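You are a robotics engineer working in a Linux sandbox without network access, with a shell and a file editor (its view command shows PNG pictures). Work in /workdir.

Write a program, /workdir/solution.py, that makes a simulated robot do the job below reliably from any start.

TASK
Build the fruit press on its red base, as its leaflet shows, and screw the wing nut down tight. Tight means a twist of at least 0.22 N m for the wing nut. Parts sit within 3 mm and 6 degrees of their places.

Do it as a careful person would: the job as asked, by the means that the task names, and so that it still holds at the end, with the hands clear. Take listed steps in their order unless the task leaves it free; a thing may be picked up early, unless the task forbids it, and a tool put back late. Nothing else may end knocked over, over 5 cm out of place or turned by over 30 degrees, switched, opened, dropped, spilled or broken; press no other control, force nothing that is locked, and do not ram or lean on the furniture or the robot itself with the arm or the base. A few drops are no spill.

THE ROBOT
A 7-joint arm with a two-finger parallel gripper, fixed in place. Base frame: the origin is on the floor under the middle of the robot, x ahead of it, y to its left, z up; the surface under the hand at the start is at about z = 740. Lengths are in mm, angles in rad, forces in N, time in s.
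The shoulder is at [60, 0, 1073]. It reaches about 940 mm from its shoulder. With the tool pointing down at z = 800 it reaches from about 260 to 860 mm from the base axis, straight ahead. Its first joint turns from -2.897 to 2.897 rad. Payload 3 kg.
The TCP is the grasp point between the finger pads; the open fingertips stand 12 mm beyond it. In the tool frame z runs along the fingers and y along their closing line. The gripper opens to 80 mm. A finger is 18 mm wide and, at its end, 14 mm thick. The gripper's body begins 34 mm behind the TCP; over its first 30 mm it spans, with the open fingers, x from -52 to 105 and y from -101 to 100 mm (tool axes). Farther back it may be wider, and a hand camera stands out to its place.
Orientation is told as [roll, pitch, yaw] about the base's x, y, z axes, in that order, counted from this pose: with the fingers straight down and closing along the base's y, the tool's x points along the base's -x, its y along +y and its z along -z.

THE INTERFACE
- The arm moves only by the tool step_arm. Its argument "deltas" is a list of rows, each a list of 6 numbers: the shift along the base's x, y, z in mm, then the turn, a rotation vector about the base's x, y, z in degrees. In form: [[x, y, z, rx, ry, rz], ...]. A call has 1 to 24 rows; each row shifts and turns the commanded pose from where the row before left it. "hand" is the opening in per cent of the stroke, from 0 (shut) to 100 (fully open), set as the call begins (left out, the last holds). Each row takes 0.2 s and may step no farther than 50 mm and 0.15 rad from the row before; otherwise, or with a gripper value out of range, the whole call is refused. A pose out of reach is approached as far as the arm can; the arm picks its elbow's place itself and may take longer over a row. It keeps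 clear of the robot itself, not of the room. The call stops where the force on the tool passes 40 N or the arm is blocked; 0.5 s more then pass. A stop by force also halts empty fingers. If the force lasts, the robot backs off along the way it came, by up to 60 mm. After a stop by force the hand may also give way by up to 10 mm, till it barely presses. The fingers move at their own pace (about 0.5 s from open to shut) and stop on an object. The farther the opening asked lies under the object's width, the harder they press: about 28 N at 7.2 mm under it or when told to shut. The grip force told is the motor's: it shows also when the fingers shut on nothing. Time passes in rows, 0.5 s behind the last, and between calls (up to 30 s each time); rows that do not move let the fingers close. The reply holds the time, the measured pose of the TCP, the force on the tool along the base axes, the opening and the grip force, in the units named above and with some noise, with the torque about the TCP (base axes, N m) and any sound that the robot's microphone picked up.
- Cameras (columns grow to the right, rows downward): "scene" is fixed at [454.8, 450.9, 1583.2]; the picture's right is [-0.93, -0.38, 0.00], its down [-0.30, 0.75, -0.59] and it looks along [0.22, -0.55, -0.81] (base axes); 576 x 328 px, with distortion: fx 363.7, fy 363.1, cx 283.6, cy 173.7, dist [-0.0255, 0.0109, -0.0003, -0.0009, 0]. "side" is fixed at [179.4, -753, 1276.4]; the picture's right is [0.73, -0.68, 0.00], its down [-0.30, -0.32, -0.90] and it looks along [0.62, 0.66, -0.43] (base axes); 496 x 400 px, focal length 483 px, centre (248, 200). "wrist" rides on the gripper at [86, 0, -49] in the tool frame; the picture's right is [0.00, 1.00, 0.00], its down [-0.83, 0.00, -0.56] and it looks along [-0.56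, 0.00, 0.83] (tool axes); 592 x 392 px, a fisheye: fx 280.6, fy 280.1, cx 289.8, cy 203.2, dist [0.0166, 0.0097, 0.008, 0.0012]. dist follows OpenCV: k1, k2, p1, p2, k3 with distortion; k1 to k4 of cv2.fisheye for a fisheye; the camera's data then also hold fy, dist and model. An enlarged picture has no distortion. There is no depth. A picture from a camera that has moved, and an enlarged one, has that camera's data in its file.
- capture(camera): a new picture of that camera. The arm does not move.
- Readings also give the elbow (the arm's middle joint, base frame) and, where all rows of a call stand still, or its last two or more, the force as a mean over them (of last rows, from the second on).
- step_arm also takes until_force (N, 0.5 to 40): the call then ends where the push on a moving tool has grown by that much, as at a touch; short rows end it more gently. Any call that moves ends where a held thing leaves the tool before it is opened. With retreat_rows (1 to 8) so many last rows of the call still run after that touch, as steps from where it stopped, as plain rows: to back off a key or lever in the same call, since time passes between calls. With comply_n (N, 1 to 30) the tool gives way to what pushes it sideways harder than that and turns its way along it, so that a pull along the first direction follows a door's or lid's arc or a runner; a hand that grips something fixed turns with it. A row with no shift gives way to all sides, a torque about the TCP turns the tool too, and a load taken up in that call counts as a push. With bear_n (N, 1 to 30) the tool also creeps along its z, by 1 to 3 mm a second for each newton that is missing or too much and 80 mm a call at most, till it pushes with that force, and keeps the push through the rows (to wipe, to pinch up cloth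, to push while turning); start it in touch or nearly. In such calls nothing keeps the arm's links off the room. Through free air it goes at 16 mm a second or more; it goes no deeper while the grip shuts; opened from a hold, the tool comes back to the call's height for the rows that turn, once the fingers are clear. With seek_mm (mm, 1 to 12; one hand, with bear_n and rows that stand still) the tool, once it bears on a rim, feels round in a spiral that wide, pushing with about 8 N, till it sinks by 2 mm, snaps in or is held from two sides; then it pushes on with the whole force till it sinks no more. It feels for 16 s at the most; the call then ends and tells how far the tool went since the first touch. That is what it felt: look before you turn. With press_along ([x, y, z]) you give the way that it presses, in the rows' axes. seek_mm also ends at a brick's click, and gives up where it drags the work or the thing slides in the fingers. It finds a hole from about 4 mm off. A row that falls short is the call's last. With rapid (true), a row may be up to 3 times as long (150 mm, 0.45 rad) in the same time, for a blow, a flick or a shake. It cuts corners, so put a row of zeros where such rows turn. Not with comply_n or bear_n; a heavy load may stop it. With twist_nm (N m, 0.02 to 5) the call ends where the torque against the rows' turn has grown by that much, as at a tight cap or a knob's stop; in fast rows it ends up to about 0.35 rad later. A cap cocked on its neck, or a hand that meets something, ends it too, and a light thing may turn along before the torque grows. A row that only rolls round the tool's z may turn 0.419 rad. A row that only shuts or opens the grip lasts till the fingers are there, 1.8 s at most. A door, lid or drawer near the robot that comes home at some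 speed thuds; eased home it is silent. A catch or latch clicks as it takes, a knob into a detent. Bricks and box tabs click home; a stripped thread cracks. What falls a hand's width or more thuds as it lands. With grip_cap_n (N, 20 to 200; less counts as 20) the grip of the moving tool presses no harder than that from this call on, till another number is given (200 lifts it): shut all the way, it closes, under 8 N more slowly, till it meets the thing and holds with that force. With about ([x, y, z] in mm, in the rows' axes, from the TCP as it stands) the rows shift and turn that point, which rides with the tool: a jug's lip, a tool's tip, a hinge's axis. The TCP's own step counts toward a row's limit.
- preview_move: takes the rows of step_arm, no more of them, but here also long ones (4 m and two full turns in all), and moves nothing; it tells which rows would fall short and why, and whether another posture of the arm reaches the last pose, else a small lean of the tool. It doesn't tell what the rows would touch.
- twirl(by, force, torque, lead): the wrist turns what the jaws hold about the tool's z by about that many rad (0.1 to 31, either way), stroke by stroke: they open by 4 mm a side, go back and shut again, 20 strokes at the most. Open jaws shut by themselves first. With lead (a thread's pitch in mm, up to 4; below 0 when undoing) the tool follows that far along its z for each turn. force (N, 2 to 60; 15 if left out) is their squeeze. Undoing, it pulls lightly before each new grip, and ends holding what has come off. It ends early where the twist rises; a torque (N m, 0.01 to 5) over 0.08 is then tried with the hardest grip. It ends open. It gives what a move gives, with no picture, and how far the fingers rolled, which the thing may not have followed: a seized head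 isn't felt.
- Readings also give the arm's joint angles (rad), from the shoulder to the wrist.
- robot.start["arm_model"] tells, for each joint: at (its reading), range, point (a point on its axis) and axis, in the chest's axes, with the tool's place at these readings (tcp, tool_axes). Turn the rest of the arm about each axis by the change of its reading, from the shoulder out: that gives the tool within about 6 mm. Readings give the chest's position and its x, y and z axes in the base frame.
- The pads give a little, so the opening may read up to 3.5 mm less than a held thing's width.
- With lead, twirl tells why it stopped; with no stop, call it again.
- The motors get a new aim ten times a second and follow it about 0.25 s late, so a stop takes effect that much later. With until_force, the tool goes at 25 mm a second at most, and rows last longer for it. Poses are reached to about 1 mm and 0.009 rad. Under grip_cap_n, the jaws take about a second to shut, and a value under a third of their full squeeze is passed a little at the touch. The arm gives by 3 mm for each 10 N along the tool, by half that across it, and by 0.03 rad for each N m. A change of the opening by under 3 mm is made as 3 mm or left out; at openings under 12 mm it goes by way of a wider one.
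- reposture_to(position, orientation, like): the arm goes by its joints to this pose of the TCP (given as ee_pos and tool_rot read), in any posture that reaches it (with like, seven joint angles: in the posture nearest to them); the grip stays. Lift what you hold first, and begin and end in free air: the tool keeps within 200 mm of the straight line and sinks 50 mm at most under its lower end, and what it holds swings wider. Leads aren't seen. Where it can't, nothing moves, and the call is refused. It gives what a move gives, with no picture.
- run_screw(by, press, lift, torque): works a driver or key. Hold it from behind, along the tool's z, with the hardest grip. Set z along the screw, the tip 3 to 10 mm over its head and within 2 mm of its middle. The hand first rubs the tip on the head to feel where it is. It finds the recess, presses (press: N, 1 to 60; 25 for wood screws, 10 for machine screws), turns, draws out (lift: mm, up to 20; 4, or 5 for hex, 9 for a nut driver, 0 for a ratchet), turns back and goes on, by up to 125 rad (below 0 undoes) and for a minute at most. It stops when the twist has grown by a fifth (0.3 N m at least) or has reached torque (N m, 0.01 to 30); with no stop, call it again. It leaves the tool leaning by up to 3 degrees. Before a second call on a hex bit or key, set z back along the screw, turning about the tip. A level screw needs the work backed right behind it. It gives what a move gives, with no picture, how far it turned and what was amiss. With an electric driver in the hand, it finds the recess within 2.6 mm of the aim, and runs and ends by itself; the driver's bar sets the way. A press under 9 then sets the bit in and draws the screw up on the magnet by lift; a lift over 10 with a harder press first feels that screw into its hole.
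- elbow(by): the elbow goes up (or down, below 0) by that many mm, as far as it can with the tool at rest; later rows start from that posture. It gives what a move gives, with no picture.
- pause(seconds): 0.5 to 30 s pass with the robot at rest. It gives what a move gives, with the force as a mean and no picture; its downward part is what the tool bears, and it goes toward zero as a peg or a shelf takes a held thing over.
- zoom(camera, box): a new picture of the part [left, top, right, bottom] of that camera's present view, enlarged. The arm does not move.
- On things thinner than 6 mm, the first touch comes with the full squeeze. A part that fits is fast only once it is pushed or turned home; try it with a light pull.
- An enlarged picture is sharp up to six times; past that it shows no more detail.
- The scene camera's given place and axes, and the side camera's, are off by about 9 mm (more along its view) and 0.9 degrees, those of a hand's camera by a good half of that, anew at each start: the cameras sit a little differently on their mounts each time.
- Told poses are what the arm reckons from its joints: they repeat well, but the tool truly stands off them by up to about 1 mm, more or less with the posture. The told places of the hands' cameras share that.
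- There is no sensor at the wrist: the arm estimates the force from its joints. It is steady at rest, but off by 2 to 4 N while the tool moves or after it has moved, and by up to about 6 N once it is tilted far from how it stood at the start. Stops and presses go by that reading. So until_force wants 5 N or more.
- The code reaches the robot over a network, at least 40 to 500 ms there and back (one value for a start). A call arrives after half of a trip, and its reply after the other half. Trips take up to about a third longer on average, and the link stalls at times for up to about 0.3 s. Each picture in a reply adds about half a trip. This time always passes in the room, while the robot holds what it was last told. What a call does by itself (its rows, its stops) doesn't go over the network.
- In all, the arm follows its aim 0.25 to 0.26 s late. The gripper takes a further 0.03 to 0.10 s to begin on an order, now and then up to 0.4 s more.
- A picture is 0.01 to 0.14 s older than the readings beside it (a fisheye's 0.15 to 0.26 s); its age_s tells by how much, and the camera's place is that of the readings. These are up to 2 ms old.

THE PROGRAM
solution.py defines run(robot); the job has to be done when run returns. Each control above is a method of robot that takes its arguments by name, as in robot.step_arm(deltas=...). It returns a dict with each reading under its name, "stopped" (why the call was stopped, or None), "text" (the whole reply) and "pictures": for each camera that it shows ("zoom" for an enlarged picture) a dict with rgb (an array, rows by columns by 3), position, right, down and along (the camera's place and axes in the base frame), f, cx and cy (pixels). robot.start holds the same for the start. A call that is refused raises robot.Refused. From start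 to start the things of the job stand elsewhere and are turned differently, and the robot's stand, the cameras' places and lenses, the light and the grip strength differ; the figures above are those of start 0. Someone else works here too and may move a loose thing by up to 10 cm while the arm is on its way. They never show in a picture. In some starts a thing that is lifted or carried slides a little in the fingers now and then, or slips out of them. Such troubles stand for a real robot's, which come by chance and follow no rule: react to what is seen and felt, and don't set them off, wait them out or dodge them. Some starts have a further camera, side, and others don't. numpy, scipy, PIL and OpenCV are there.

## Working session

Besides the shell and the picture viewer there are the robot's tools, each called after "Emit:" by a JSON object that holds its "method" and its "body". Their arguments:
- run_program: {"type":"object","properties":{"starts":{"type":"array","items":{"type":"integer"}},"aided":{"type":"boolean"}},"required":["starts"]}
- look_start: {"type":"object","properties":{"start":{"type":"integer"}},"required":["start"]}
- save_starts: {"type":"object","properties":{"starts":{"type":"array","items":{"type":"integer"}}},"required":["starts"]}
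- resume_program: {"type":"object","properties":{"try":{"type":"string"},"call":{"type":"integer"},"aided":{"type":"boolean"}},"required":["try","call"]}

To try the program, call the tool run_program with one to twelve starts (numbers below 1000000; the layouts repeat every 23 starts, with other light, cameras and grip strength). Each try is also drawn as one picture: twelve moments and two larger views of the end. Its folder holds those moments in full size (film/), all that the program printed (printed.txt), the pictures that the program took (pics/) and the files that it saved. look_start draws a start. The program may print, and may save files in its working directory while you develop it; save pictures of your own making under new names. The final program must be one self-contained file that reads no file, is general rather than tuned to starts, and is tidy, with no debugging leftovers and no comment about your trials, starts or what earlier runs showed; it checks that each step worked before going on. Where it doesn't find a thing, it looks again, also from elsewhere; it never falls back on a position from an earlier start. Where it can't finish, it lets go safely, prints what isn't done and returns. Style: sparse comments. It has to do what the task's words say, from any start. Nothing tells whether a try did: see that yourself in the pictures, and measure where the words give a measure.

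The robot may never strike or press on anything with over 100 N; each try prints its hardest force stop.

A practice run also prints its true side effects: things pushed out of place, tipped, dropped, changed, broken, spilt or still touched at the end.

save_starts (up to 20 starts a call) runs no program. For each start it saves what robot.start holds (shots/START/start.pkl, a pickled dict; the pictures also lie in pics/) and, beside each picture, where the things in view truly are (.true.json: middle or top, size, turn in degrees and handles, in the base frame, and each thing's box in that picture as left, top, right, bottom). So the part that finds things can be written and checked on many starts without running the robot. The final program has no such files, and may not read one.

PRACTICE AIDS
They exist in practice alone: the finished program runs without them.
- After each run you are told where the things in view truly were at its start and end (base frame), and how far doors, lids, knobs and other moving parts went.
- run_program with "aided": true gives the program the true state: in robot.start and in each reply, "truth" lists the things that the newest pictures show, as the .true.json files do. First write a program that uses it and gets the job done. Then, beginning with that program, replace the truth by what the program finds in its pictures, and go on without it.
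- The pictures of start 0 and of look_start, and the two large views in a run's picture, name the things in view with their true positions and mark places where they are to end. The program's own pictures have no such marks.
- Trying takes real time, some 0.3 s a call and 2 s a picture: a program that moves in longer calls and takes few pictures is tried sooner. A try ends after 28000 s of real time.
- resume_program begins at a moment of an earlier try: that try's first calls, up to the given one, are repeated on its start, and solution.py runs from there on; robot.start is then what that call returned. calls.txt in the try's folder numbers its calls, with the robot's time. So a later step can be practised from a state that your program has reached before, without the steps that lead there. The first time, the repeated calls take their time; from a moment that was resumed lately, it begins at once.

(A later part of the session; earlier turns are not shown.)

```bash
        moved = np.zeros(3) if part.tilt else np.array([*x[:2], 0])
        part.p, p = part.p + moved, p + moved
        if bench.room(p, angles, opening, bench.posts()) < .5:
            raise Missed('it lies too close to something for this grip')
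        arm.go(level(p, arm.aim[2] - 6))
        if not arm.go(p, pace=5, until_force=7):
            raise Missed('the hand touched something on its way down')
        arm.grip(0)
        spins = [replace(hold, spin=spin) for spin in (hold.spin, 0., np.pi / 2)]
        self.hold = min(spins, key=lambda hold: abs(hold.width - .5 - arm.opening))
        if not self.holds():
            self.hold = None
            arm.grip(opening)
            raise Missed('the fingers did not shut on it')
        slip = (p - arm.p) @ turn(angles[0], angles[1] - hold.pitch)
        self.hold.offset, self.lost = hold.offset + slip * [1, 0, 1], None
        self.failed_grips.pop()
        self.lift(part)

    def lift(self, part):
        """Lifts the gripped part, drawing it out from under the base's rim or spout first."""
        self.arm.shift(UP * 3)
        points = part.edges[:, :3]
        for x, y, radius, top in self.bench.base_posts[:3]:
            way = level(points[points[:, 2] < top - 12] - [x, y, 0], 0) if False else (points - [x, y, 0]) * [1, 1, 0]
            under = way[points[:, 2] < self.bench.table + 27]
            if len(under):
                nearest = under[np.linalg.norm(under, axis=1).argmin()]
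                way = nearest * max((radius + 2) / np.linalg.norm(nearest) - 1, 0)
                if way.any():
                    dbg('drawn out', way)  #dbg
                    self.arm.shift(way, pace=5)
                    points = points + way
        self.arm.shift(UP * 40, pace=14)

    # ------------------------------------------------------------ rings, which go over the spindle

    def fit_ring(self, kind):
        bench = self.bench
        for part in bench.at_hand(kind):
            grip = self.plan_grip(part)
            if grip:
                break
        else:
            raise GiveUp(f'there is no way to grip the {kind.name}')
        self.fetch(part, *grip)
        if fits_at_once(self.hold):
            seat = bench.seats(kind)[0]
            heights = (POCKET_FLOOR + STAVE.height, 60, -4) if kind is HOOP else (TIP, 14, 10)
            self.insert(seat, self.spindle_yaw(), *heights)
            if kind is NUT:
                bench.placed.append(seat)
            else:
                self.check(seat)

    def spindle_yaw(self):
        bench, hold = self.bench, self.hold
        for swing in sorted(np.arange(-6, 11) * .3, key=abs):
            yaw = azimuth(bench.base.p) + swing
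            high, low = (hold.tcp(bench.on_base(height), yaw) for height in (TIP + 45, 110))
            if (all(reachable(high, (yaw, hold.pitch + more, 0)) for more in (-.05, .05))
                    and bench.room(low, (yaw, hold.pitch, 0), 0, np.zeros((0, 4))) > 10):
                return yaw
        raise Missed('the spindle is out of reach with this grip')

    # ------------------------------------------------------------ staves

    def plan_stave(self):
        """The next upright stave and its pocket, with the hand's angles at both. Every other pocket is filled first."""
        bench, options = self.bench, []
        free = bench.seats(STAVE)
        filled = [part for part in bench.placed if part.kind is STAVE]
        lone = [pocket for pocket in free if all(apart(pocket.p, stave.p) > 35 for stave in filled)
                and all(np.cos(5 * (pocket.yaw - stave.yaw)) > 0 for stave in filled[:1])]
        depth = 14 if lone else 9
        upright = [stave for stave in bench.at_hand(STAVE) if not stave.tilt]
        for stave in upright:
            mates = [other for other in upright if (np.abs(np.abs((other.p - stave.p) @ stave.axes) - [0, 38, 0]) < 4).all()]
            if len(mates) > 1:
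                continue
            posts = bench.posts(skip=[stave] + mates)
            for yaw, pitch in product(yaws_like(stave.yaw, np.pi, stave.p), PITCHES[:7]):
                p, angles = stave.p + UP * (STAVE.height + 12 * np.cos(pitch) - depth), (yaw, pitch, 0.)
                if not (reachable(p, angles) and reachable(level(p, bench.table + CLEAR), angles)):
                    continue
                room, hold = bench.room(p, angles, 26, posts), Hold(STAVE, stave.p - p, pitch)
                failures = sum(apart(p, old) < 10 and abs(yaw - old[3]) < .4 for old in self.failed_grips)
                for pocket in (lone or free) * bool(room > 2):
                    for turned in yaws_like(pocket.yaw, np.pi, pocket.p):
                        if reachable(hold.tcp(pocket.p + UP * 60, turned), (turned, pitch, 0)):
                            inward = np.cos(turned - pocket.yaw) > 0
                            cost = (10 * abs(pitch) + 3 * inward + 40 * max(pitch * (-1 if inward else 1), 0) - min(room, 6)
                                    + .5 * abs(yaw - azimuth(p)) + apart(p, SHOULDER) / 100 + 20 * failures - 10 * (not mates))
                            options.append((cost, stave, mates, angles, hold, pocket, turned))
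        best = min(options, key=lambda option: option[0], default=[None])
        if options: dbg('stave', best[1].p, np.round(best[3], 2), 'pocket', round(best[5].yaw, 2), round(best[6], 2))  #dbg
        return best[1:]

    def fit_stave(self):
        """Fits a stave; one that has fallen over, or can't be taken by its top, is first stood on the table."""
        staves = self.bench.at_hand(STAVE)
        plan = self.plan_stave()
        for stave in [stave for stave in staves if stave.tilt or not plan]:
            grip = self.plan_grip(stave)
            if grip:
                self.fetch(stave, *grip)
                return
        if not plan:
            raise GiveUp('there is no way to grip the next stave')
        stave, mates, angles, hold, pocket, yaw = plan
        self.take_stave(stave, mates, angles, hold)
        self.insert(pocket, yaw, RIM, 70, 2.5)
        self.check(pocket)

    def take_stave(self, stave, mates, angles, hold):
        """Takes a stave by its narrow sides; the gap to the next one in the rack is only 2 mm wider than a finger."""
        arm, bench, yaw = self.arm, self.bench, angles[0]
        depth = STAVE.height + hold.offset[2] + dip(hold.pitch)
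        self.failed_grips.append(np.r_[stave.p, angles])
        bench.travel(hold.tcp(stave.p + UP * 38, yaw), angles, opening=26)
        view = arm.view(stave.p + UP * 72, 32)
        x, share = max((fit([view], lambda x, _: placed(STAVE_TOP, level(x, stave.p[2]), turn(x[2])),
                            [*(stave.p + turn(yaw) @ [0, aside, 0])[:2], yaw], [2, 2, .03]) for aside in (0, -1.5, 1.5)),
                       key=lambda result: result[1])
        dbg('last look', (level(x, stave.p[2]) - stave.p) @ turn(yaw), round(share, 2))  #dbg
        if share < .5:
            if not bench.follow_rack():
                self.lose(stave)
            raise Missed('it is not where it was seen')
        stave.p = level(x, stave.p[2])
        away = -np.sign((mates[0].p - stave.p) @ turn(yaw)[:, 1]) if mates else 0
        asides = [(0, away * (arm.opening / 2 - 11.85) + more) for more in (0, .8, -.8, 1.6, -1.6)]
        if not arm.feel_in(hold.tcp(stave.p + UP * (depth + 4), yaw), depth + 4, depth + 1, asides):
            raise Missed('the fingers do not go down beside it')
        arm.grip(0)
        self.hold = replace(hold, offset=(stave.p - arm.p) @ turn(yaw) * [1, 0, 1])
        if not self.holds():
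            self.hold = None
            arm.grip(26)
            self.lose(stave)
            raise Missed('the fingers did not shut on it')
        bench.loose.remove(stave)
        self.failed_grips.pop()
        arm.shift(UP * 24, pace=8)

    def lose(self, part):
        self.bench.loose.remove(part)
        self.lost = part.kind, part.p

    # ------------------------------------------------------------ the wing nut

    def see_nut(self, height):
        """The nut's foot height over the table and its wings' direction, or None."""
        arm, bench = self.arm, self.bench
        view = arm.view(bench.on_base(height + 16), 40)

        def model(x, _):
            foot = bench.on_base(x[0])
            return np.vstack([placed(circle(11.6, 22), foot), facing(placed(WINGS, foot, turn(x[1])), view.eye, np.logical_xor)])

        guesses = list(product(height + np.arange(-4, 4.1, .8), np.arange(0, np.pi, .04)))
        scores = view.agreement(np.array([model(x, view) for x in guesses]))
        x, share = fit([view], model, guesses[scores.argmax()], [3, .1], (1.5, 1, 1))
        dbg('nut', x[0], (x[1] - arm.angles[0] + 1.57) % np.pi - 1.57, round(scores.max(), 2), round(share, 2))  #dbg
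        return x if share > .4 else None

    def stroke(self, height, wings):
        """Grips the nut's hub and turns as far as the wrist goes; tells whether the nut came tight."""
        arm, bench = self.arm, self.bench
        yaw, grip = yaws_like(wings, np.pi, bench.base.p)[-1], bench.on_base(height + 16)
        sweep = yaw - azimuth(grip) - YAW_RANGE[0] - .2
        arm.go(level(grip, arm.p[2]), (yaw, 0, 0))
        arm.go(grip, pace=12, until_force=10)
        arm.grip(0)
        if not -3.5 < arm.opening - NUT.width < 2:
            arm.grip(72)
            raise Missed('the fingers did not shut on the hub')

        def wind(by, **options):
            arm.shift(-UP * LEAD * by, angles=arm.aim[3:] - [by, 0, 0], twist=.25, **options)

        loose = min(sweep, (height - NUT.seats[0] - 1) / LEAD)
        if loose > 0:
            wind(loose, **(dict(bear_n=5) if height > THREAD_START else dict(twist_nm=.6)))
        tight = False
        for _ in range(int((sweep - yaw + arm.angles[0]) / .1)):
            wind(.1)
            if arm.reply['wrist_torque'][2] > TIGHT:
                arm.shift(0, rows=3)
                dbg('  rest', arm.reply['wrist_torque'])  #dbg
                tight = arm.reply['wrist_torque'][2] > TIGHT
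                if tight:
                    break
        arm.grip(72)
        dbg('stroke', arm.p, round(yaw - arm.angles[0], 2), arm.reply['wrist_torque'], tight)  #dbg
        return tight

    def tighten(self):
        arm, bench = self.arm, self.bench
        height, tight = self.nut_height, False
        bench.travel(bench.on_base(CLEAR + 5), (arm.angles[0], 0, 0), opening=72)
        for _ in range(24):
            arm.go(bench.on_base(height + 50))
            seen = self.see_nut(height)
            if seen is None:
                self.lost = NUT, bench.placed.pop().p
                raise Missed('the nut does not show on the spindle')
            height = self.nut_height = seen[0]
            if tight:
                if height > NUT.seats[0] + 3:
                    raise GiveUp('the wing nut binds above the collar')
                self.tight = True
                return
            tight = self.stroke(*seen)
        raise GiveUp('the wing nut does not come tight')


def run(robot):
    press = Press(robot)
    try:
        press.build()
        print('The press is built and its wing nut is tight.')
    except (GiveUp, Missed) as why:
        print(f'Stopped: {why}. Not done: ' + ', '.join(press.to_do()))
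    press.withdraw()
EOF
sed -i 's/from itertools import permutations, product/from itertools import islice, permutations, product/' src/a_head.py
grep -h "\] nut" runs/023_start[4567]/log.txt | awk '{print $4,$5,$6,$7}' | tr '\n' ';'; grep -rn "preview" runs/*/printed.txt | head -5; grep -l preview runs/*/solution.py | head
```

```text
139.15775380149236 -0.013933560948499624 0.91 0.67;137.55659782101966 -0.006746790828063842 0.83 0.6;136.56108672574072 -0.020583364746958877 0.71 0.54;135.74888609370555 0.00450949616126306 0.69 0.49;134.79741853262598 -0.006837417832949333 0.72 0.58;133.96514717164442 -0.00553494005598032 0.7 0.6;133.30277871240864 0.006310937977971998 0.8 0.67;132.09522176876848 -0.004704163900196567 0.74 0.53;131.48490889913145 -0.014438785186005942 0.81 0.6;130.74940534419264 -0.016171120986854914 0.7 0.47;129.83031356309013 0.005507029893403237 0.72 0.7;128.81561206073675 0.005491880584826747 0.74 0.63;127.87928666239343 0.6450746492484749 0.64 0.37;139.66458379765376 0.011919666564685905 0.86 0.7;137.903426813428 -0.03382815798897254 0.79 0.54;137.01493966019717 0.004939370720288716 0.67 0.37;136.22989380248686 -0.006375784727861378 0.73 0.46;135.33409125352944 -0.023640360297783714 0.76 0.63;134.34195408747644 -0.008471296139875184 0.78 0.7;133.49458690568986 0.048394862470493516 0.67 0.49;132.4415496560088 0.015528567091658951 0.65 0.46;131.7857347686631 -0.012239231238676096 0.69 0.4;130.8189678608183 0.004359864873708874 0.6 0.4;130.08803044269058 -0.0053182217778402485 0.64 0.3;129.07892205398616 0.017420498729881162 0.69 0.63;128.6315376179162 0.6349181028164514 0.55 0.42;139.5451919073008 -0.017043046181409727 0.91 0.68;138.08735180024553 -0.006333955948613079 0.8 0.74;137.21793507708017 0.03645711830369813 0.78 0.68;136.33614191171444 0.009081996954278582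 0.8 0.65;135.57965705294959 -0.02877906986707557 0.85 0.74;134.66720522342064 0.0323490919763707 0.77 0.65;133.85466402092445 -0.015965368362343524 0.84 0.58;132.93029021046402 -0.017591290868237186 0.84 0.79;132.30360697153944 0.039189305382867134 0.78 0.65;130.93310510604465 -0.021592615373890345 0.73 0.61;130.4707217082744 -0.005477547120521065 0.74 0.58;129.49832290283908 -0.0045072448072429605 0.72 0.54;128.78453510098686 0.6249697290402347 0.6 0.65;139.26258391031075 0.024687908466970887 0.93 0.77;137.6671067980441 -0.021072134598827175 0.68 0.49;137.0798910802974 0.041317655973615475 0.61 0.53;136.15141175554592 -0.016511674092365203 0.73 0.61;135.5116547071404 -0.0013548718029541273 0.74 0.72;134.27798258217297 -0.004286084766993659 0.67 0.58;133.60483909925756 0.00946038324041365 0.64 0.42;132.8059367744652 -0.013754067974913076 0.8 0.7;131.70753808967922 -0.006441487417051972 0.81 0.79;131.06674868039676 -0.0037829206884578692 0.78 0.77;129.79482865230676 0.02842893735136376 0.62 0.49;128.93483902246754 -0.007661502002408893 0.75 0.67;128.61374139356263 0.6528475698401934 0.53 0.7;runs/005_start1/solution.py
```

```bash
cd /workdir; ls; wc -l src/*; cat build.py; cat src/a_head.py src/b_view.py
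```

```text
build.py
dev
mont.py
pics
runs
shots
solution.py
src
src_v1
start0
   66 src/a_head.py
  207 src/b_view.py
  263 src/c_parts.py
  133 src/d_arm.py
  270 src/e_bench.py
  476 src/f_job.py
   38 src/z_dbg.py
 1453 total
import glob, sys, re
a = sys.argv[1:]
final = 'final' in a
parts = [open(f).read().strip('\n') for f in sorted(glob.glob('/workdir/src/*.py')) if not (final and 'z_dbg' in f)]
text = '\n\n\n'.join(parts) + '\n'
if final: text = ''.join(l for l in text.splitlines(True) if not l.rstrip().endswith('#dbg'))
if 'resume' in a:
    run, step = a[a.index('resume') + 1:][:2]
    name, clock, state = [l.strip().split('|') for l in open(f'/workdir/runs/{run}/states.txt') if l.startswith(step + '|')][0]
    calls = [l.split() for l in open(f'/workdir/runs/{run}/calls.txt') if l[0].isdigit()]
    print('resume', run, 'call', min(calls, key=lambda c: abs(float(c[1]) - float(clock))), clock)
    text += 'RESUME = %r\n' % state
for f in a:
    if f.endswith('.py'): text += open(f).read()
open('/workdir/solution.py', 'w').write(text); compile(text, 'solution.py', 'exec'); print(len(text.splitlines()), 'lines')
"""Builds the fruit press on its base and screws the wing nut down tight.

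Things are found by fitting their edges to enlarged pictures of the wrist camera.
Lengths are in mm; the hand's orientation is (yaw, pitch, roll) with the yaw unwrapped.
"""
from collections import Counter
from dataclasses import dataclass, replace
from functools import cached_property
from itertools import islice, permutations, product

import cv2
import numpy as np
from scipy.optimize import least_squares
from scipy.spatial.transform import Rotation

UP = np.array([0., 0., 1.])
SHOULDER = np.array([60., 0., 1073.])
CAMERA_AT = np.array([86., 0., -49.])
CAMERA_AXES = np.array([[0, 1, 0], [-.8267, 0, -.5626], [-.5626, 0, .8267]]).T
YAW_RANGE = (-1.9, 3.3)
SIGHT = .39
CLEAR = 190.


class GiveUp(Exception):
    """The job can't be finished."""


class Missed(Exception):
    """A step failed and may be tried again."""


def turn(yaw, pitch=0., roll=0.):
    return Rotation.from_euler('xyz', [roll, pitch, yaw]).as_matrix()


def tool_axes(angles):
    return turn(*angles) * [-1, 1, -1]


def heading(angle):
    return np.array([np.cos(angle), np.sin(angle), 0.])


def azimuth(p):
    return np.arctan2(p[1] - SHOULDER[1], p[0] - SHOULDER[0])


def apart(a, b):
    return np.hypot(a[0] - b[0], a[1] - b[1])


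def level(p, z):
    return np.array([p[0], p[1], z])


def wrapped(angle, period):
    return (angle + period / 2) % period - period / 2


def yaws_like(yaw, period, p):
    """The yaws, a whole number of periods from this one, that the wrist can take at p."""
    low, high = azimuth(p) + np.array(YAW_RANGE)
    return np.arange(low + (yaw - low) % period, high, period)


# ---------------------------------------------------------------- pictures
# A shape is an array of edge points, each row a place and a tangent. A solid's edges also
# have the normals of the two faces that meet there.

def circle(radius, z, count=None):
    a = np.linspace(0, 2 * np.pi, count or int(16 + radius), endpoint=False)
    return np.c_[radius * np.cos(a), radius * np.sin(a), 0 * a + z, -np.sin(a), np.cos(a), 0 * a]


def line(a, b, count):
    a, b = np.array(a, float), np.array(b, float)
    return np.c_[np.linspace(a, b, count + 2)[1:-1], np.tile((b - a) / np.linalg.norm(b - a), (count, 1))]


def oblong(x, y, z, counts=(3, 5)):
    corners = np.array([[-x, -y, z], [x, -y, z], [x, y, z], [-x, y, z]])
    return np.vstack([line(corners[i - 1], corners[i], counts[1 - i % 2]) for i in range(4)])


def lathe(*corners):
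    """A round solid's edges; a corner is (radius, z, 1 on a top or -1 on an underside, whether it is an outer rim)."""
    edges = []
    for radius, z, up, outer in corners:
        edge = circle(radius, z)
        flat = np.tile(UP * up, (len(edge), 1))
        edges.append(np.c_[edge, flat, edge[:, :3] * [1, 1, 0] / radius if outer else flat])
    return np.vstack(edges)


def box(middle, half, counts):
    edges = []
    for k, a, b in product(range(3), (-1, 1), (-1, 1)):
        end, one, other = np.roll(np.diag([1, a, b]), k, axis=1)
        edge = line(middle + (one + other - end) * half, middle + (one + other + end) * half, counts[k])
        edges.append(np.c_[edge, np.tile(np.r_[one, other], (counts[k], 1))])
    return np.vstack(edges)


def placed(shape, p, axes=np.eye(3)):
    """The shape at p with these axes; both may be arrays of many."""
    moved = shape.reshape(-1, 3) @ np.swapaxes(axes, -1, -2)
    moved = moved.reshape(moved.shape[:-2] + shape.shape)
    return moved + (np.expand_dims(np.asarray(p, float) + np.zeros(3), -2) @ np.eye(3, shape.shape[1]))


def facing(edges, eye, test=np.logical_or):
    """The shape that a solid shows to eye: hidden edges lose their tangent. With an exclusive or, its outline."""
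    sight = eye - edges[..., :3]
    shown = test((sight * edges[..., 6:9]).sum(-1) > 0, (sight * edges[..., 9:]).sum(-1) > 0)
    return np.concatenate([edges[..., :3], edges[..., 3:6] * shown[..., None]], -1)


def sample(image, pixels, border=cv2.BORDER_REPLICATE):
    return cv2.remap(image, pixels.astype(np.float32), None, cv2.INTER_LINEAR, borderMode=border)


def grain(image, blur, noise):
    """The directions of an image's edges, as complex numbers of twice their angle."""
    image = cv2.GaussianBlur(image, (0, 0), blur)
    slope = cv2.Sobel(image, -1, 1, 0) / 8 + 1j * cv2.Sobel(image, -1, 0, 1) / 8
    return (-(slope ** 2).sum(2) / ((np.abs(slope) ** 2).sum(2) + noise)).astype(np.complex64)


class View:
    """An enlarged wrist picture; mount corrects the camera's place (mm) and turn (0.01 rad) on the hand."""

    def __init__(self, picture, tcp, opening, mount):
        self.rgb = picture['rgb'].astype(np.float32)
        self.soft = cv2.GaussianBlur(np.sqrt(self.rgb * 255), (0, 0), .8)
        self.f = picture['f']
        self.middle = np.array([picture['cx'], picture['cy']]) - .5
        self.told = Rotation.from_matrix(np.array([picture[k] for k in ('right', 'down', 'along')]).T).as_matrix()
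        self.tcp, self.tool, self.opening = tcp, self.told @ CAMERA_AXES.T, opening
        self.remount(mount)

    def remount(self, mount):
        self.axes = self.told @ Rotation.from_rotvec(mount[3:] / 100).as_matrix()
        self.eye = self.tcp + self.tool @ (CAMERA_AT + mount[:3])

    def pixels(self, points):
        q = (points - self.eye) @ self.axes
        return self.f * q[..., :2] / np.maximum(q[..., 2:], 1e-3) + self.middle

    def shows(self, points):
        """Which points lie in the picture and not behind the hand."""
        u = self.pixels(points)
        inside = ((u > 3) & (u < np.array(self.rgb.shape[1::-1]) - 4)).all(-1)
        eye, ends = (self.eye - self.tcp) @ self.tool, (points - self.tcp) @ self.tool
        x, y, z = np.moveaxis(eye + (ends - eye) * ((eye[0] - 9) / np.maximum(eye[0] - ends[..., :1], 1e-3)), -1, 0)
        beside = np.abs(y) - self.opening / 2
        return inside & ~((ends[..., 0] < 9) & ((z < -30) | (z < 14) & (beside > -2) & (beside < 24)))

    def visible(self, shape):
        return self.shows(shape[..., :3]) & shape[..., 3:].any(-1)

    def colour(self, points):
        """The middling tint at the points, against the picture's grey: log(red / green), log(green / blue)."""
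        everywhere, here = (-np.diff(np.log(rgb.reshape(-1, 3) + 4))
                            for rgb in (self.rgb[::6, ::6], sample(self.rgb, self.pixels(points)[None])))
        grey = np.vstack([everywhere[np.abs(everywhere).max(1) < .22], [0, 0]])
        return np.median(here, 0) - np.median(grey, 0)

    def edges(self, shape, reach):
        """For each edge point the likeliest picture edge within reach pixels, its normal, and whether there is one."""
        u = self.pixels(shape[:, :3])
        along = self.pixels(shape[:, :3] + shape[:, 3:] * .05) - u
        along /= np.linalg.norm(along, axis=1, keepdims=True) + 1e-9
        normal = along[:, ::-1] * [1, -1]
        offsets = np.arange(-reach - 2, reach + 2.01, .5)
        across = u[:, None] + normal[:, None] * offsets[:, None]
        profile = np.mean([sample(self.soft, across + along[:, None] * k) for k in (-1.5, 0, 1.5)], 0)
        slope = np.linalg.norm(profile[:, 2:] - profile[:, :-2], axis=2)
        peak = (slope[:, 1:-1] >= slope[:, 2:]) & (slope[:, 1:-1] > slope[:, :-2])
        best = (peak * np.sqrt(slope[:, 1:-1]) * np.exp(-(offsets[2:-2] / reach) ** 2)).argmax(1)
        rows = np.arange(len(u))
        a, b, c = (slope[rows, best + i] for i in range(3))
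        off = offsets[best + 2] + .25 * (a - c) / np.minimum(a - 2 * b + c, -1e-6)
        return u + normal * off[:, None], normal, peak[rows, best] & (b > 1.5) & self.visible(shape)

    @cached_property
    def directions(self):
        field = grain(self.soft, 1.2, 3)
        return np.dstack([field.real, field.imag])

    def agreement(self, shapes):
        """For each of many shapes, how well the picture's edges run along it, up to 1."""
        u = self.pixels(shapes[..., :3])
        along = (self.pixels(shapes[..., :3] + shapes[..., 3:] * .05) - u) @ [1, -1j]
        seen = sample(self.directions, u, cv2.BORDER_CONSTANT) @ [1, 1j]
        return (seen * along ** 2 / (np.abs(along) ** 2 + 1e-9)).real.sum(-1) / np.maximum((along != 0).sum(-1), 1)

    @cached_property
    def strokes(self):
        """The picture's straight pieces of edge, each as the two lines of sight to its ends."""
        found = [cv2.createLineSegmentDetector().detect(self.soft[..., c].astype(np.uint8))[0] for c in (0, 2)]
        ends = np.vstack([np.zeros((0, 2, 2))] + [lines.reshape(-1, 2, 2) for lines in found if lines is not None])
        ends = ends[np.linalg.norm(ends[:, 0] - ends[:, 1], axis=1) > 9]
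        return np.dstack([(ends - self.middle) / self.f, np.ones((len(ends), 2))]) @ self.axes.T

    def search(self, shape, centre, half, yaws, count):
        """The best places of an upright shape on the level of centre, as (score, place, yaw)."""
        cell = 1.5 if half > 60 else 1.
        margin, n = int(np.hypot(*shape[:, :2].T).max() / cell) + 2, int(half / cell)
        steps = np.arange(-n - margin, n + margin + 1) * cell
        grid = np.dstack(np.meshgrid(steps, steps) + (np.zeros((len(steps),) * 2),)) + centre
        grains = {z: grain(sample(self.soft, self.pixels(grid + UP * z)), .6, 20) * self.shows(grid + UP * z)
                  for z in np.unique(shape[:, 2])}
        scores = np.zeros((len(yaws), 2 * n + 1, 2 * n + 1), np.float32)
        for score, yaw in zip(scores, yaws):
            for x, y, z, tx, ty, _ in placed(shape, 0, turn(yaw)):
                i, j = margin + round(y / cell), margin + round(x / cell)
                window = grains[min(grains, key=lambda k: abs(k - z))][i:i + 2 * n + 1, j:j + 2 * n + 1]
                score += (window * np.complex64((tx - 1j * ty) ** 2 / len(shape))).real
        best = scores.max(0)
        peaks = np.argwhere((best == cv2.dilate(best, np.ones((9, 9)))) & (best > .1))
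        peaks = sorted(peaks, key=lambda at: -best[tuple(at)])[:count]
        return [(best[i, j], grid[i + margin, j + margin], yaws[scores[:, i, j].argmax()]) for i, j in peaks]


def in_batches(work, *arrays):
    return np.concatenate([np.zeros(0)] + [work(*(array[i:i + 2000] for array in arrays)) for i in range(0, len(arrays[0]), 2000)])


def ridges(views, low, high):
    """The straight pieces of edge between two corners of space on which the views agree: middle, direction, length."""
    best = {}
    for a, b in permutations(views, 2):
        planes = np.cross(b.strokes[:, 0], b.strokes[:, 1])
        depths = (planes @ (b.eye - a.eye))[:, None, None] / (np.einsum('ikx,jx->jik', a.strokes, planes) + 1e-12)
        ends = a.eye + depths[..., None] * a.strokes
        inside = ((ends > low) & (ends < high)).all((2, 3))
        start, way = ends[inside][:, 0], np.diff(ends[inside], axis=1)[:, 0]
        lengths = np.linalg.norm(way, axis=1)
        along = way / lengths[:, None]
        shapes = np.stack([np.c_[start + way * k / 6, along] for k in range(1, 6)], 1)
        scores = in_batches(lambda some: np.sort([view.agreement(some) for view in views], 0)[1:].mean(0), shapes)
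        for stroke, score, *ridge in zip(np.nonzero(inside)[1], scores, start + way / 2, along, lengths):
            if score > best.get((a, stroke), [.6])[0]:
                best[a, stroke] = score, ridge
    return [ridge for _, ridge in best.values()]


def fit(views, model, start, spread, reaches=(3, 1.5, 1, 1)):
    """Moves the numbers of model(numbers, view) till its edges lie on the pictures' edges; reaches are in mm.

    Returns the numbers and the share of the visible edge points that found their edge.
    """
    x = start = np.array(start, float)
    for reach in reaches:
        found, shown = [], 0
        for view in views:
            shape = model(x, view)
            scale = view.f / ((shape[:, :3].mean(0) - view.eye) @ view.axes[:, 2])
            found.append(view.edges(shape, np.clip(reach * scale, 2, 40)) + (np.clip(scale, 1.5, 4),))
            shown += view.visible(shape).sum()

        def misses(x):
            gaps = [((view.pixels(model(x, view)[:, :3]) - u) * normal).sum(1)[ok] / scale
                    for view, (u, normal, ok, scale) in zip(views, found)]
            return np.concatenate(gaps)

        def costs(x, soft=max(.25, reach / 5)):
            gaps = misses(x) / soft
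            return np.r_[np.sign(gaps) * np.sqrt(np.log1p(gaps ** 2)), (x - start) / spread]

        x = least_squares(costs, x, x_scale=spread, max_nfev=8).x
    return x, (np.abs(misses(x)) < .5).sum() / max(shown, shape[:, 3:].any(1).sum() / 3)
```

```bash
cd /workdir; cat src/c_parts.py
```

```text
# ---------------------------------------------------------------- the parts
# Heights count from a part's foot; seats, the spindle's tip and the pockets' rim from the table.

@dataclass(eq=False)
class Kind:
    """shape is what shows from above when it stands; face, the points whose colour must lie within tints."""
    name: str
    radius: float
    height: float
    shape: np.ndarray
    face: np.ndarray
    tints: tuple
    edges: np.ndarray = None
    width: float = 0.
    grip_heights: tuple = ()
    seats: tuple = ()
    two_way: bool = False
    yaws: tuple = (0.,)
    least_score: float = .65

    def spot(self, view, centre, half, count=6):
        """The parts of this kind that the view shows standing round centre."""
        parts = []
        for score, p, yaw in view.search(self.shape, centre, half, self.yaws, count):
            if score > self.least_score and Part(self, p, yaw).has_colour(view):
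                x, _ = fit([view], lambda x, _: placed(self.shape, level(x, p[2]), turn(x[2])),
                           [p[0], p[1], yaw], [2, 2, .1], (2, 1, 1))
                parts.append(Part(self, level(x, p[2]), x[2], score))
        return parts

    def scores(self, views, middles, axes, every=2):
        def score(middles, axes):
            edges = placed(self.edges[::every], middles - axes[..., 2] * self.height / 2, axes)
            return np.mean([view.agreement(facing(edges, view.eye)) for view in views], 0)
        return in_batches(score, middles, axes)

    def anchors(self, length):
        """The places and tangents on the part where a straight piece of edge of that length may lie."""
        if self is STAVE:
            return [(np.array([4.6, 10.6, z]), UP) for z in (1 + length / 2, 84 - length / 2) if 22 < length < 95]
        rims = HUB[:14:2] if self is NUT else self.edges[self.edges[:, 1] == 0]
        return [(edge[:3], edge[3:6]) for edge in rims if np.hypot(*edge[:2]) > max(10, length / 1.1)]

    def taken(self, middles, axes, posts):
        """Which of these poses run into the posts."""
        def inside(middles, axes):
            beside, above = gaps(placed(self.face[2::4, :3], middles - axes[..., 2] * self.height / 2, axes), posts)
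            return ((beside < -1) & (above < 1.5)).any(-1).mean(-1)
        return in_batches(inside, middles, axes) > .35

    def find(self, views, low, high, posts):
        """The likeliest parts of this kind, in any pose, between two corners of space and outside the posts."""
        spins = Rotation.from_rotvec(np.outer(np.arange(0, 2 * np.pi, .18), [1, 0, 0])).as_matrix()
        middles, axes = [np.zeros((0, 3))], [np.zeros((0, 3, 3))]
        for place, along, length in ridges(views, low, high):
            for (anchor, tangent), sense in product(self.anchors(length), (1, -1)):
                axes.append(frame(along * sense) @ spins @ frame(tangent).T)
                middles.append(place + axes[-1] @ (UP * self.height / 2 - anchor))
        middles, axes = np.vstack(middles), np.vstack(axes)
        scores = self.scores(views, middles, axes) - (middles[:, 2] < low[2] + 3)
        best = np.argsort(-scores)[:8000]
        best = best[~self.taken(middles[best], axes[best], posts)][:300]
        middles, axes, scores = middles[best], axes[best], scores[best]
        noise = np.random.default_rng(0)
        for step in np.geomspace(1, .25, 70 if len(best) else 0):
            moved = middles + noise.normal(0, step, middles.shape)
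            turned = Rotation.from_rotvec(noise.normal(0, step / 17, middles.shape)).as_matrix() @ axes
            new = self.scores(views, moved, turned)
            better = new > scores
            middles[better], axes[better], scores[better] = moved[better], turned[better], new[better]
        parts = []
        for i in np.argsort(-scores):
            if all(np.linalg.norm(middles[i] - part.middle) > 4 for part in parts) and len(parts) < 10:
                parts.append(posed(self, middles[i], axes[i], scores[i]))
        return parts


@dataclass(eq=False)
class Part:
    """Its foot is at p; it is tipped by tilt toward yaw and turned by spin about its own axis."""
    kind: Kind
    p: np.ndarray
    yaw: float = 0.
    score: float = 0.
    tilt: float = 0.
    spin: float = 0.

    @property
    def axes(self):
        return turn(self.yaw, self.tilt) @ turn(self.spin)

    @property
    def middle(self):
        return self.p + self.axes[:, 2] * self.kind.height / 2

    @property
    def edges(self):
        return placed(self.kind.edges, self.p, self.axes)

    def flipped(self):
        return replace(self, p=2 * self.middle - self.p, yaw=self.yaw + np.pi, tilt=np.pi - self.tilt, spin=-self.spin)

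    def met_from(self, yaw):
        """The same pose told for a hand at that yaw; None if it leans toward one of the fingers."""
        ahead, left, up = self.axes[:, 2] @ turn(yaw)
        if abs(left) < .12:
            tilt = np.arctan2(ahead, up)
            own = turn(yaw, tilt).T @ self.axes
            foot = self.middle - turn(yaw, tilt) @ UP * self.kind.height / 2
            return Part(self.kind, foot, yaw, self.score, tilt, wrapped(np.arctan2(own[1, 0], own[0, 0]), np.pi))

    def has_colour(self, view):
        tint = view.colour(placed(self.kind.face, self.p, self.axes)[:, :3])
        return all(low < t < high for t, (low, high) in zip(tint, self.kind.tints))

    def refined(self, views):
        """The pose that fits the views best; its score grows with the edges that they bear out."""
        kind, start = self.kind, self.axes

        def pose(x):
            axes = Rotation.from_rotvec(x[3:]).as_matrix() @ start
            return x[:3] - axes[:, 2] * kind.height / 2, axes

        x, share = fit(views, lambda x, view: facing(placed(kind.edges, *pose(x)), view.eye),
                       np.r_[self.middle, 0, 0, 0], [3, 3, 3, .1, .1, .1], (2, 1.5, 1))
        part = posed(kind, x[:3], pose(x)[1])
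        shown = np.mean([view.visible(facing(part.edges, view.eye)).mean() for view in views])
        part.score = (kind.scores(views, x[None, :3], part.axes[None], 1)[0] + share) / 2 * (shown / .7) ** .2
        return part

    def posts(self):
        """Upright cylinders that cover the part: x, y, radius, top."""
        kind = self.kind
        if self.tilt:
            return [(x, y, 2 if kind is STAVE else 5, z + .5) for x, y, z in self.edges[:, :3]]
        if kind is STAVE:
            spots = [(0, y, 5) for y in (-6, 0, 6)]
        elif kind is NUT:
            spots = [(0, 0, 12.5)] + [(x, 0, 5) for x in (-24, -16, 16, 24)]
        elif kind is HOOP:
            spots = [(*point[:2], 10) for point in circle(46.5, 0, 30)]
        elif kind is RACK:
            spots = [(*place[:2], 23) for place in RACK_PLACES] + [(*point[:2], 7) for point in oblong(39, 88, 0, (8, 19))]
            spots += [(x, y, 7) for x, y in product((-40, 40), (-89, 89))]
        else:
            spots = [(0, 0, kind.radius)]
        return [(*(self.p + turn(self.yaw) @ [x, y, 0])[:2], radius, self.p[2] + kind.height) for x, y, radius in spots]


def gaps(points, posts):
    """How far each point lies beside and above each post."""
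    return np.hypot(points[..., :1] - posts[:, 0], points[..., 1:2] - posts[:, 1]) - posts[:, 2], points[..., 2:] - posts[:, 3]


def frame(along):
    across = np.cross(along, [.123, .456, .881])
    across /= np.linalg.norm(across)
    return np.array([along, across, np.cross(along, across)]).T


def posed(kind, middle, axes, score=0.):
    if kind.two_way and axes[2, 2] < 0:
        axes = axes * [1, -1, -1]
    yaw, tilt = np.arctan2(axes[1, 2], axes[0, 2]), np.arccos(np.clip(axes[2, 2], -1, 1))
    own = turn(yaw, tilt).T @ axes
    return Part(kind, middle - axes[:, 2] * kind.height / 2, yaw, score, tilt, np.arctan2(own[1, 0], own[0, 0]))


def round_kind(name, radius, height, corners, face, tints, **more):
    edges = lathe(*corners)
    return Kind(name, radius, height, edges[edges[:, 8] > 0, :6], circle(*face), tints, edges, **more)


RED, GREY, WOOD = ((.35, 4), (-.3, .8)), ((-.15, .12), (-.2, .15)), ((0, .6), (.1, 1.6))
TIP, RIM, POCKET_RADIUS, POCKET_STEP = 162., 44.2, 46., np.pi / 5
RACK_FLOOR, POCKET_FLOOR, HOOP_WALL = 5.7, 29.5, 46.5
RACK_PLACES = [np.array([x, y, RACK_FLOOR]) for x in (-23, 23) for y in range(-76, 77, 38)]
POCKETS = np.vstack([placed(oblong(6.6, 12.6, RIM, (2, 4)), POCKET_RADIUS * heading(a), turn(a))
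                     for a in np.arange(10) * POCKET_STEP])
SPOUT = np.vstack([line([77, 12 * s, 40], [100, 7.5 * s, 40], 8) for s in (-1, 1)])
WING_TOPS = np.vstack([line([13 * s, y, 21], [28 * s, y, 21], 5) for s, y in product((-1, 1), (-3.7, 3.7))]
                      + [line([28 * s, -4, 21], [28 * s, 4, 21], 2) for s in (-1, 1)])
WINGS = np.array([edge for s in (-1, 1) for edge in box([20.1 * s, 0, 15.3], [8.1, 4.35, 5.6], (5, 2, 3)) if abs(edge[0]) > 13])
HUB = lathe((11.6, 22, 1, 1), (6.7, 22, 1, 0), (11.8, .3, -1, 1))
STAVE_TOP = np.vstack([oblong(4, 10, 85, (2, 7))] + [line([-4, y, 50], [-4, y, 84], 8) for y in (-11, 11)])
STAVE_FRONT = np.vstack([line([-4, y, 0], [-4, y, 70], 14) for y in (-11, 11)]
                        + [line([x, -9, z], [x, 9, z], n) for x, z, n in ((-5, 1, 14), (-5, 84, 5), (-4, 85, 8), (4, 85, 12))])

BASE = Kind('red base', 77, 45, np.vstack([POCKETS, circle(57, RIM), circle(36.9, RIM), circle(76, 40)]), circle(55, RIM), RED,
            yaws=np.arange(0, POCKET_STEP, .07), least_score=.55)
RACK = Kind('rack', 100, 20, np.vstack([placed(oblong(5, 10.5, 85, (1, 3)), p) for p in RACK_PLACES]
                                       + [oblong(46, 95, 20, (14, 20))]), oblong(40, 85, 20), WOOD,
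            yaws=np.arange(0, np.pi, .05), least_score=.4)
STAVE = Kind('stave', 9, 85, STAVE_TOP, line([0, 0, 0], [0, 0, 85], 20), WOOD, box([0, 0, 42.5], [4.6, 10.6, 42.1], (3, 7, 17)),
             22, (74, 62, 50, 35, 20), (POCKET_FLOOR,) * 10, True)
HOOP = round_kind('top hoop', 56.5, 13, [(55.8, 13, 1, 1), (37.1, 13, 1, 0), (56.3, 0, -1, 1), (36.7, 0, -1, 0), (53, 0, -1, 0), (39.5, 0, -1, 0)],
                  (46, 13), RED, width=20, grip_heights=(17,), seats=(107,))
PLATE = round_kind('pressing plate', 35.5, 26, [(34.3, 12, 1, 1), (14, 26, 1, 0), (7.5, 26, 1, 0), (34.8, .3, -1, 1), (7.4, 0, -1, 0)],
                   (27, 12), ((.08, .6), (.03, .55)), width=30, grip_heights=(26,), seats=(46,))
STRAINER = round_kind('strainer', 34, 16, [(34, 2.5, 1, 1), (10.3, 16, 1, 0), (6.9, 16, 1, 0), (34, 0, -1, 1), (6.9, 0, -1, 0)],
                      (25, 2.5), GREY, width=22, grip_heights=(18,), seats=(30,))
BLOCK = round_kind('pressing block', 24, 24, [(22.7, 24, 1, 1), (8.5, 24, 1, 0), (23.2, .3, -1, 1), (8.5, 0, -1, 0)],
                   (16, 24), ((-.05, .35), (-.03, .65)), width=48, grip_heights=(19,), seats=(72, 96), two_way=True, least_score=.8)
COLLAR = round_kind('thrust collar', 15, 9, [(14.4, 9, 1, 1), (7.5, 9, 1, 0), (14.6, .2, -1, 1), (7.5, 0, -1, 0)],
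                    (11, 9), ((-.1, .5), (.45, 4)), width=30, grip_heights=(14,), seats=(120,), two_way=True)
NUT = Kind('wing nut', 29, 22, np.vstack([HUB[HUB[:, 8] > 0, :6], WING_TOPS]), circle(9, 22), ((-.3, .3), (-.3, .3)),
           np.vstack([HUB, WINGS]), 25, (17,), (129,), yaws=np.arange(0, np.pi, .13), least_score=.5)
RINGS = HOOP, PLATE, STRAINER, BLOCK, COLLAR, NUT
ORDER = [STRAINER] + [STAVE] * 10 + [PLATE, HOOP, BLOCK, BLOCK, COLLAR, NUT]


@dataclass
class Hold:
    """A part in the hand: upright at this pitch, its foot then at offset (ahead, left, up) from the TCP."""
    kind: Kind
    offset: np.ndarray
    pitch: float
    spin: float = 0.

    @property
    def width(self):
        if self.kind is STAVE:
            return 22 * abs(np.cos(self.spin)) + 10 * abs(np.sin(self.spin))
        if self.kind is NUT and abs(self.spin) > 1:
            return 56.5
        return 71 if self.kind is PLATE and abs(self.pitch) > 1.8 else self.kind.width

    def tcp(self, foot, yaw, tilt=0.):
        return foot - turn(yaw, tilt) @ self.offset

    def part(self, tcp, angles):
        tilt = angles[1] - self.pitch
        return Part(self.kind, tcp + turn(angles[0], tilt) @ self.offset, angles[0], 0., tilt, self.spin)

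    def hang(self, pitch):
        """How far the part hangs under the TCP."""
        return -self.part(np.zeros(3), (0, pitch)).edges[:, 2].min()

    def measured(self, view):
        """The hold as the view shows it after any slide or swing between the pads, and the share of edges that agree."""
        kind, hand, start = self.kind, view.tool * [-1, 1, -1], np.r_[self.offset, self.pitch]
        plain = STAVE_FRONT if kind is STAVE else kind.shape
        usual = -.35 < self.pitch < 1.2 and not (kind is STAVE and self.spin)

        def model(x, _):
            axes = hand @ turn(0, -x[3])
            pose = view.tcp + axes @ x[:3], axes @ turn(self.spin)
            return placed(plain, *pose) if usual else facing(placed(kind.edges, *pose), view.eye)

        def odds(x):
            return -np.sum(np.log1p(((x - start) / [1.5, 9, 5, .1]) ** 2), -1) / 40

        slides = np.array(list(product(np.arange(-4, 4.1), [0], np.arange(-18, 2.5, .6), [0])))
        guesses = []
        for swing in np.arange(-.4, .4, .7 / max(kind.height, kind.radius)):
            xs = start + slides + [0, 0, 0, swing]
            moves = slides[:, None, :3] @ (hand @ turn(0, -xs[0, 3])).T
            scores = view.agreement(model(start + [0, 0, 0, swing], view) + np.dstack([moves, 0 * moves])) + odds(xs)
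            guesses.append((scores.max(), xs[scores.argmax()]))
        guesses = [start] + [x for _, x in sorted(guesses, key=lambda guess: -guess[0])[:3]]
        x, share = max((fit([view], model, x, [1, .5, 1.5, .03], (1.2, .8, .8)) for x in guesses),
                       key=lambda result: result[1] + odds(result[0]))
        return Hold(kind, np.array([x[0], self.offset[1], x[2]]), x[3], self.spin), share
```

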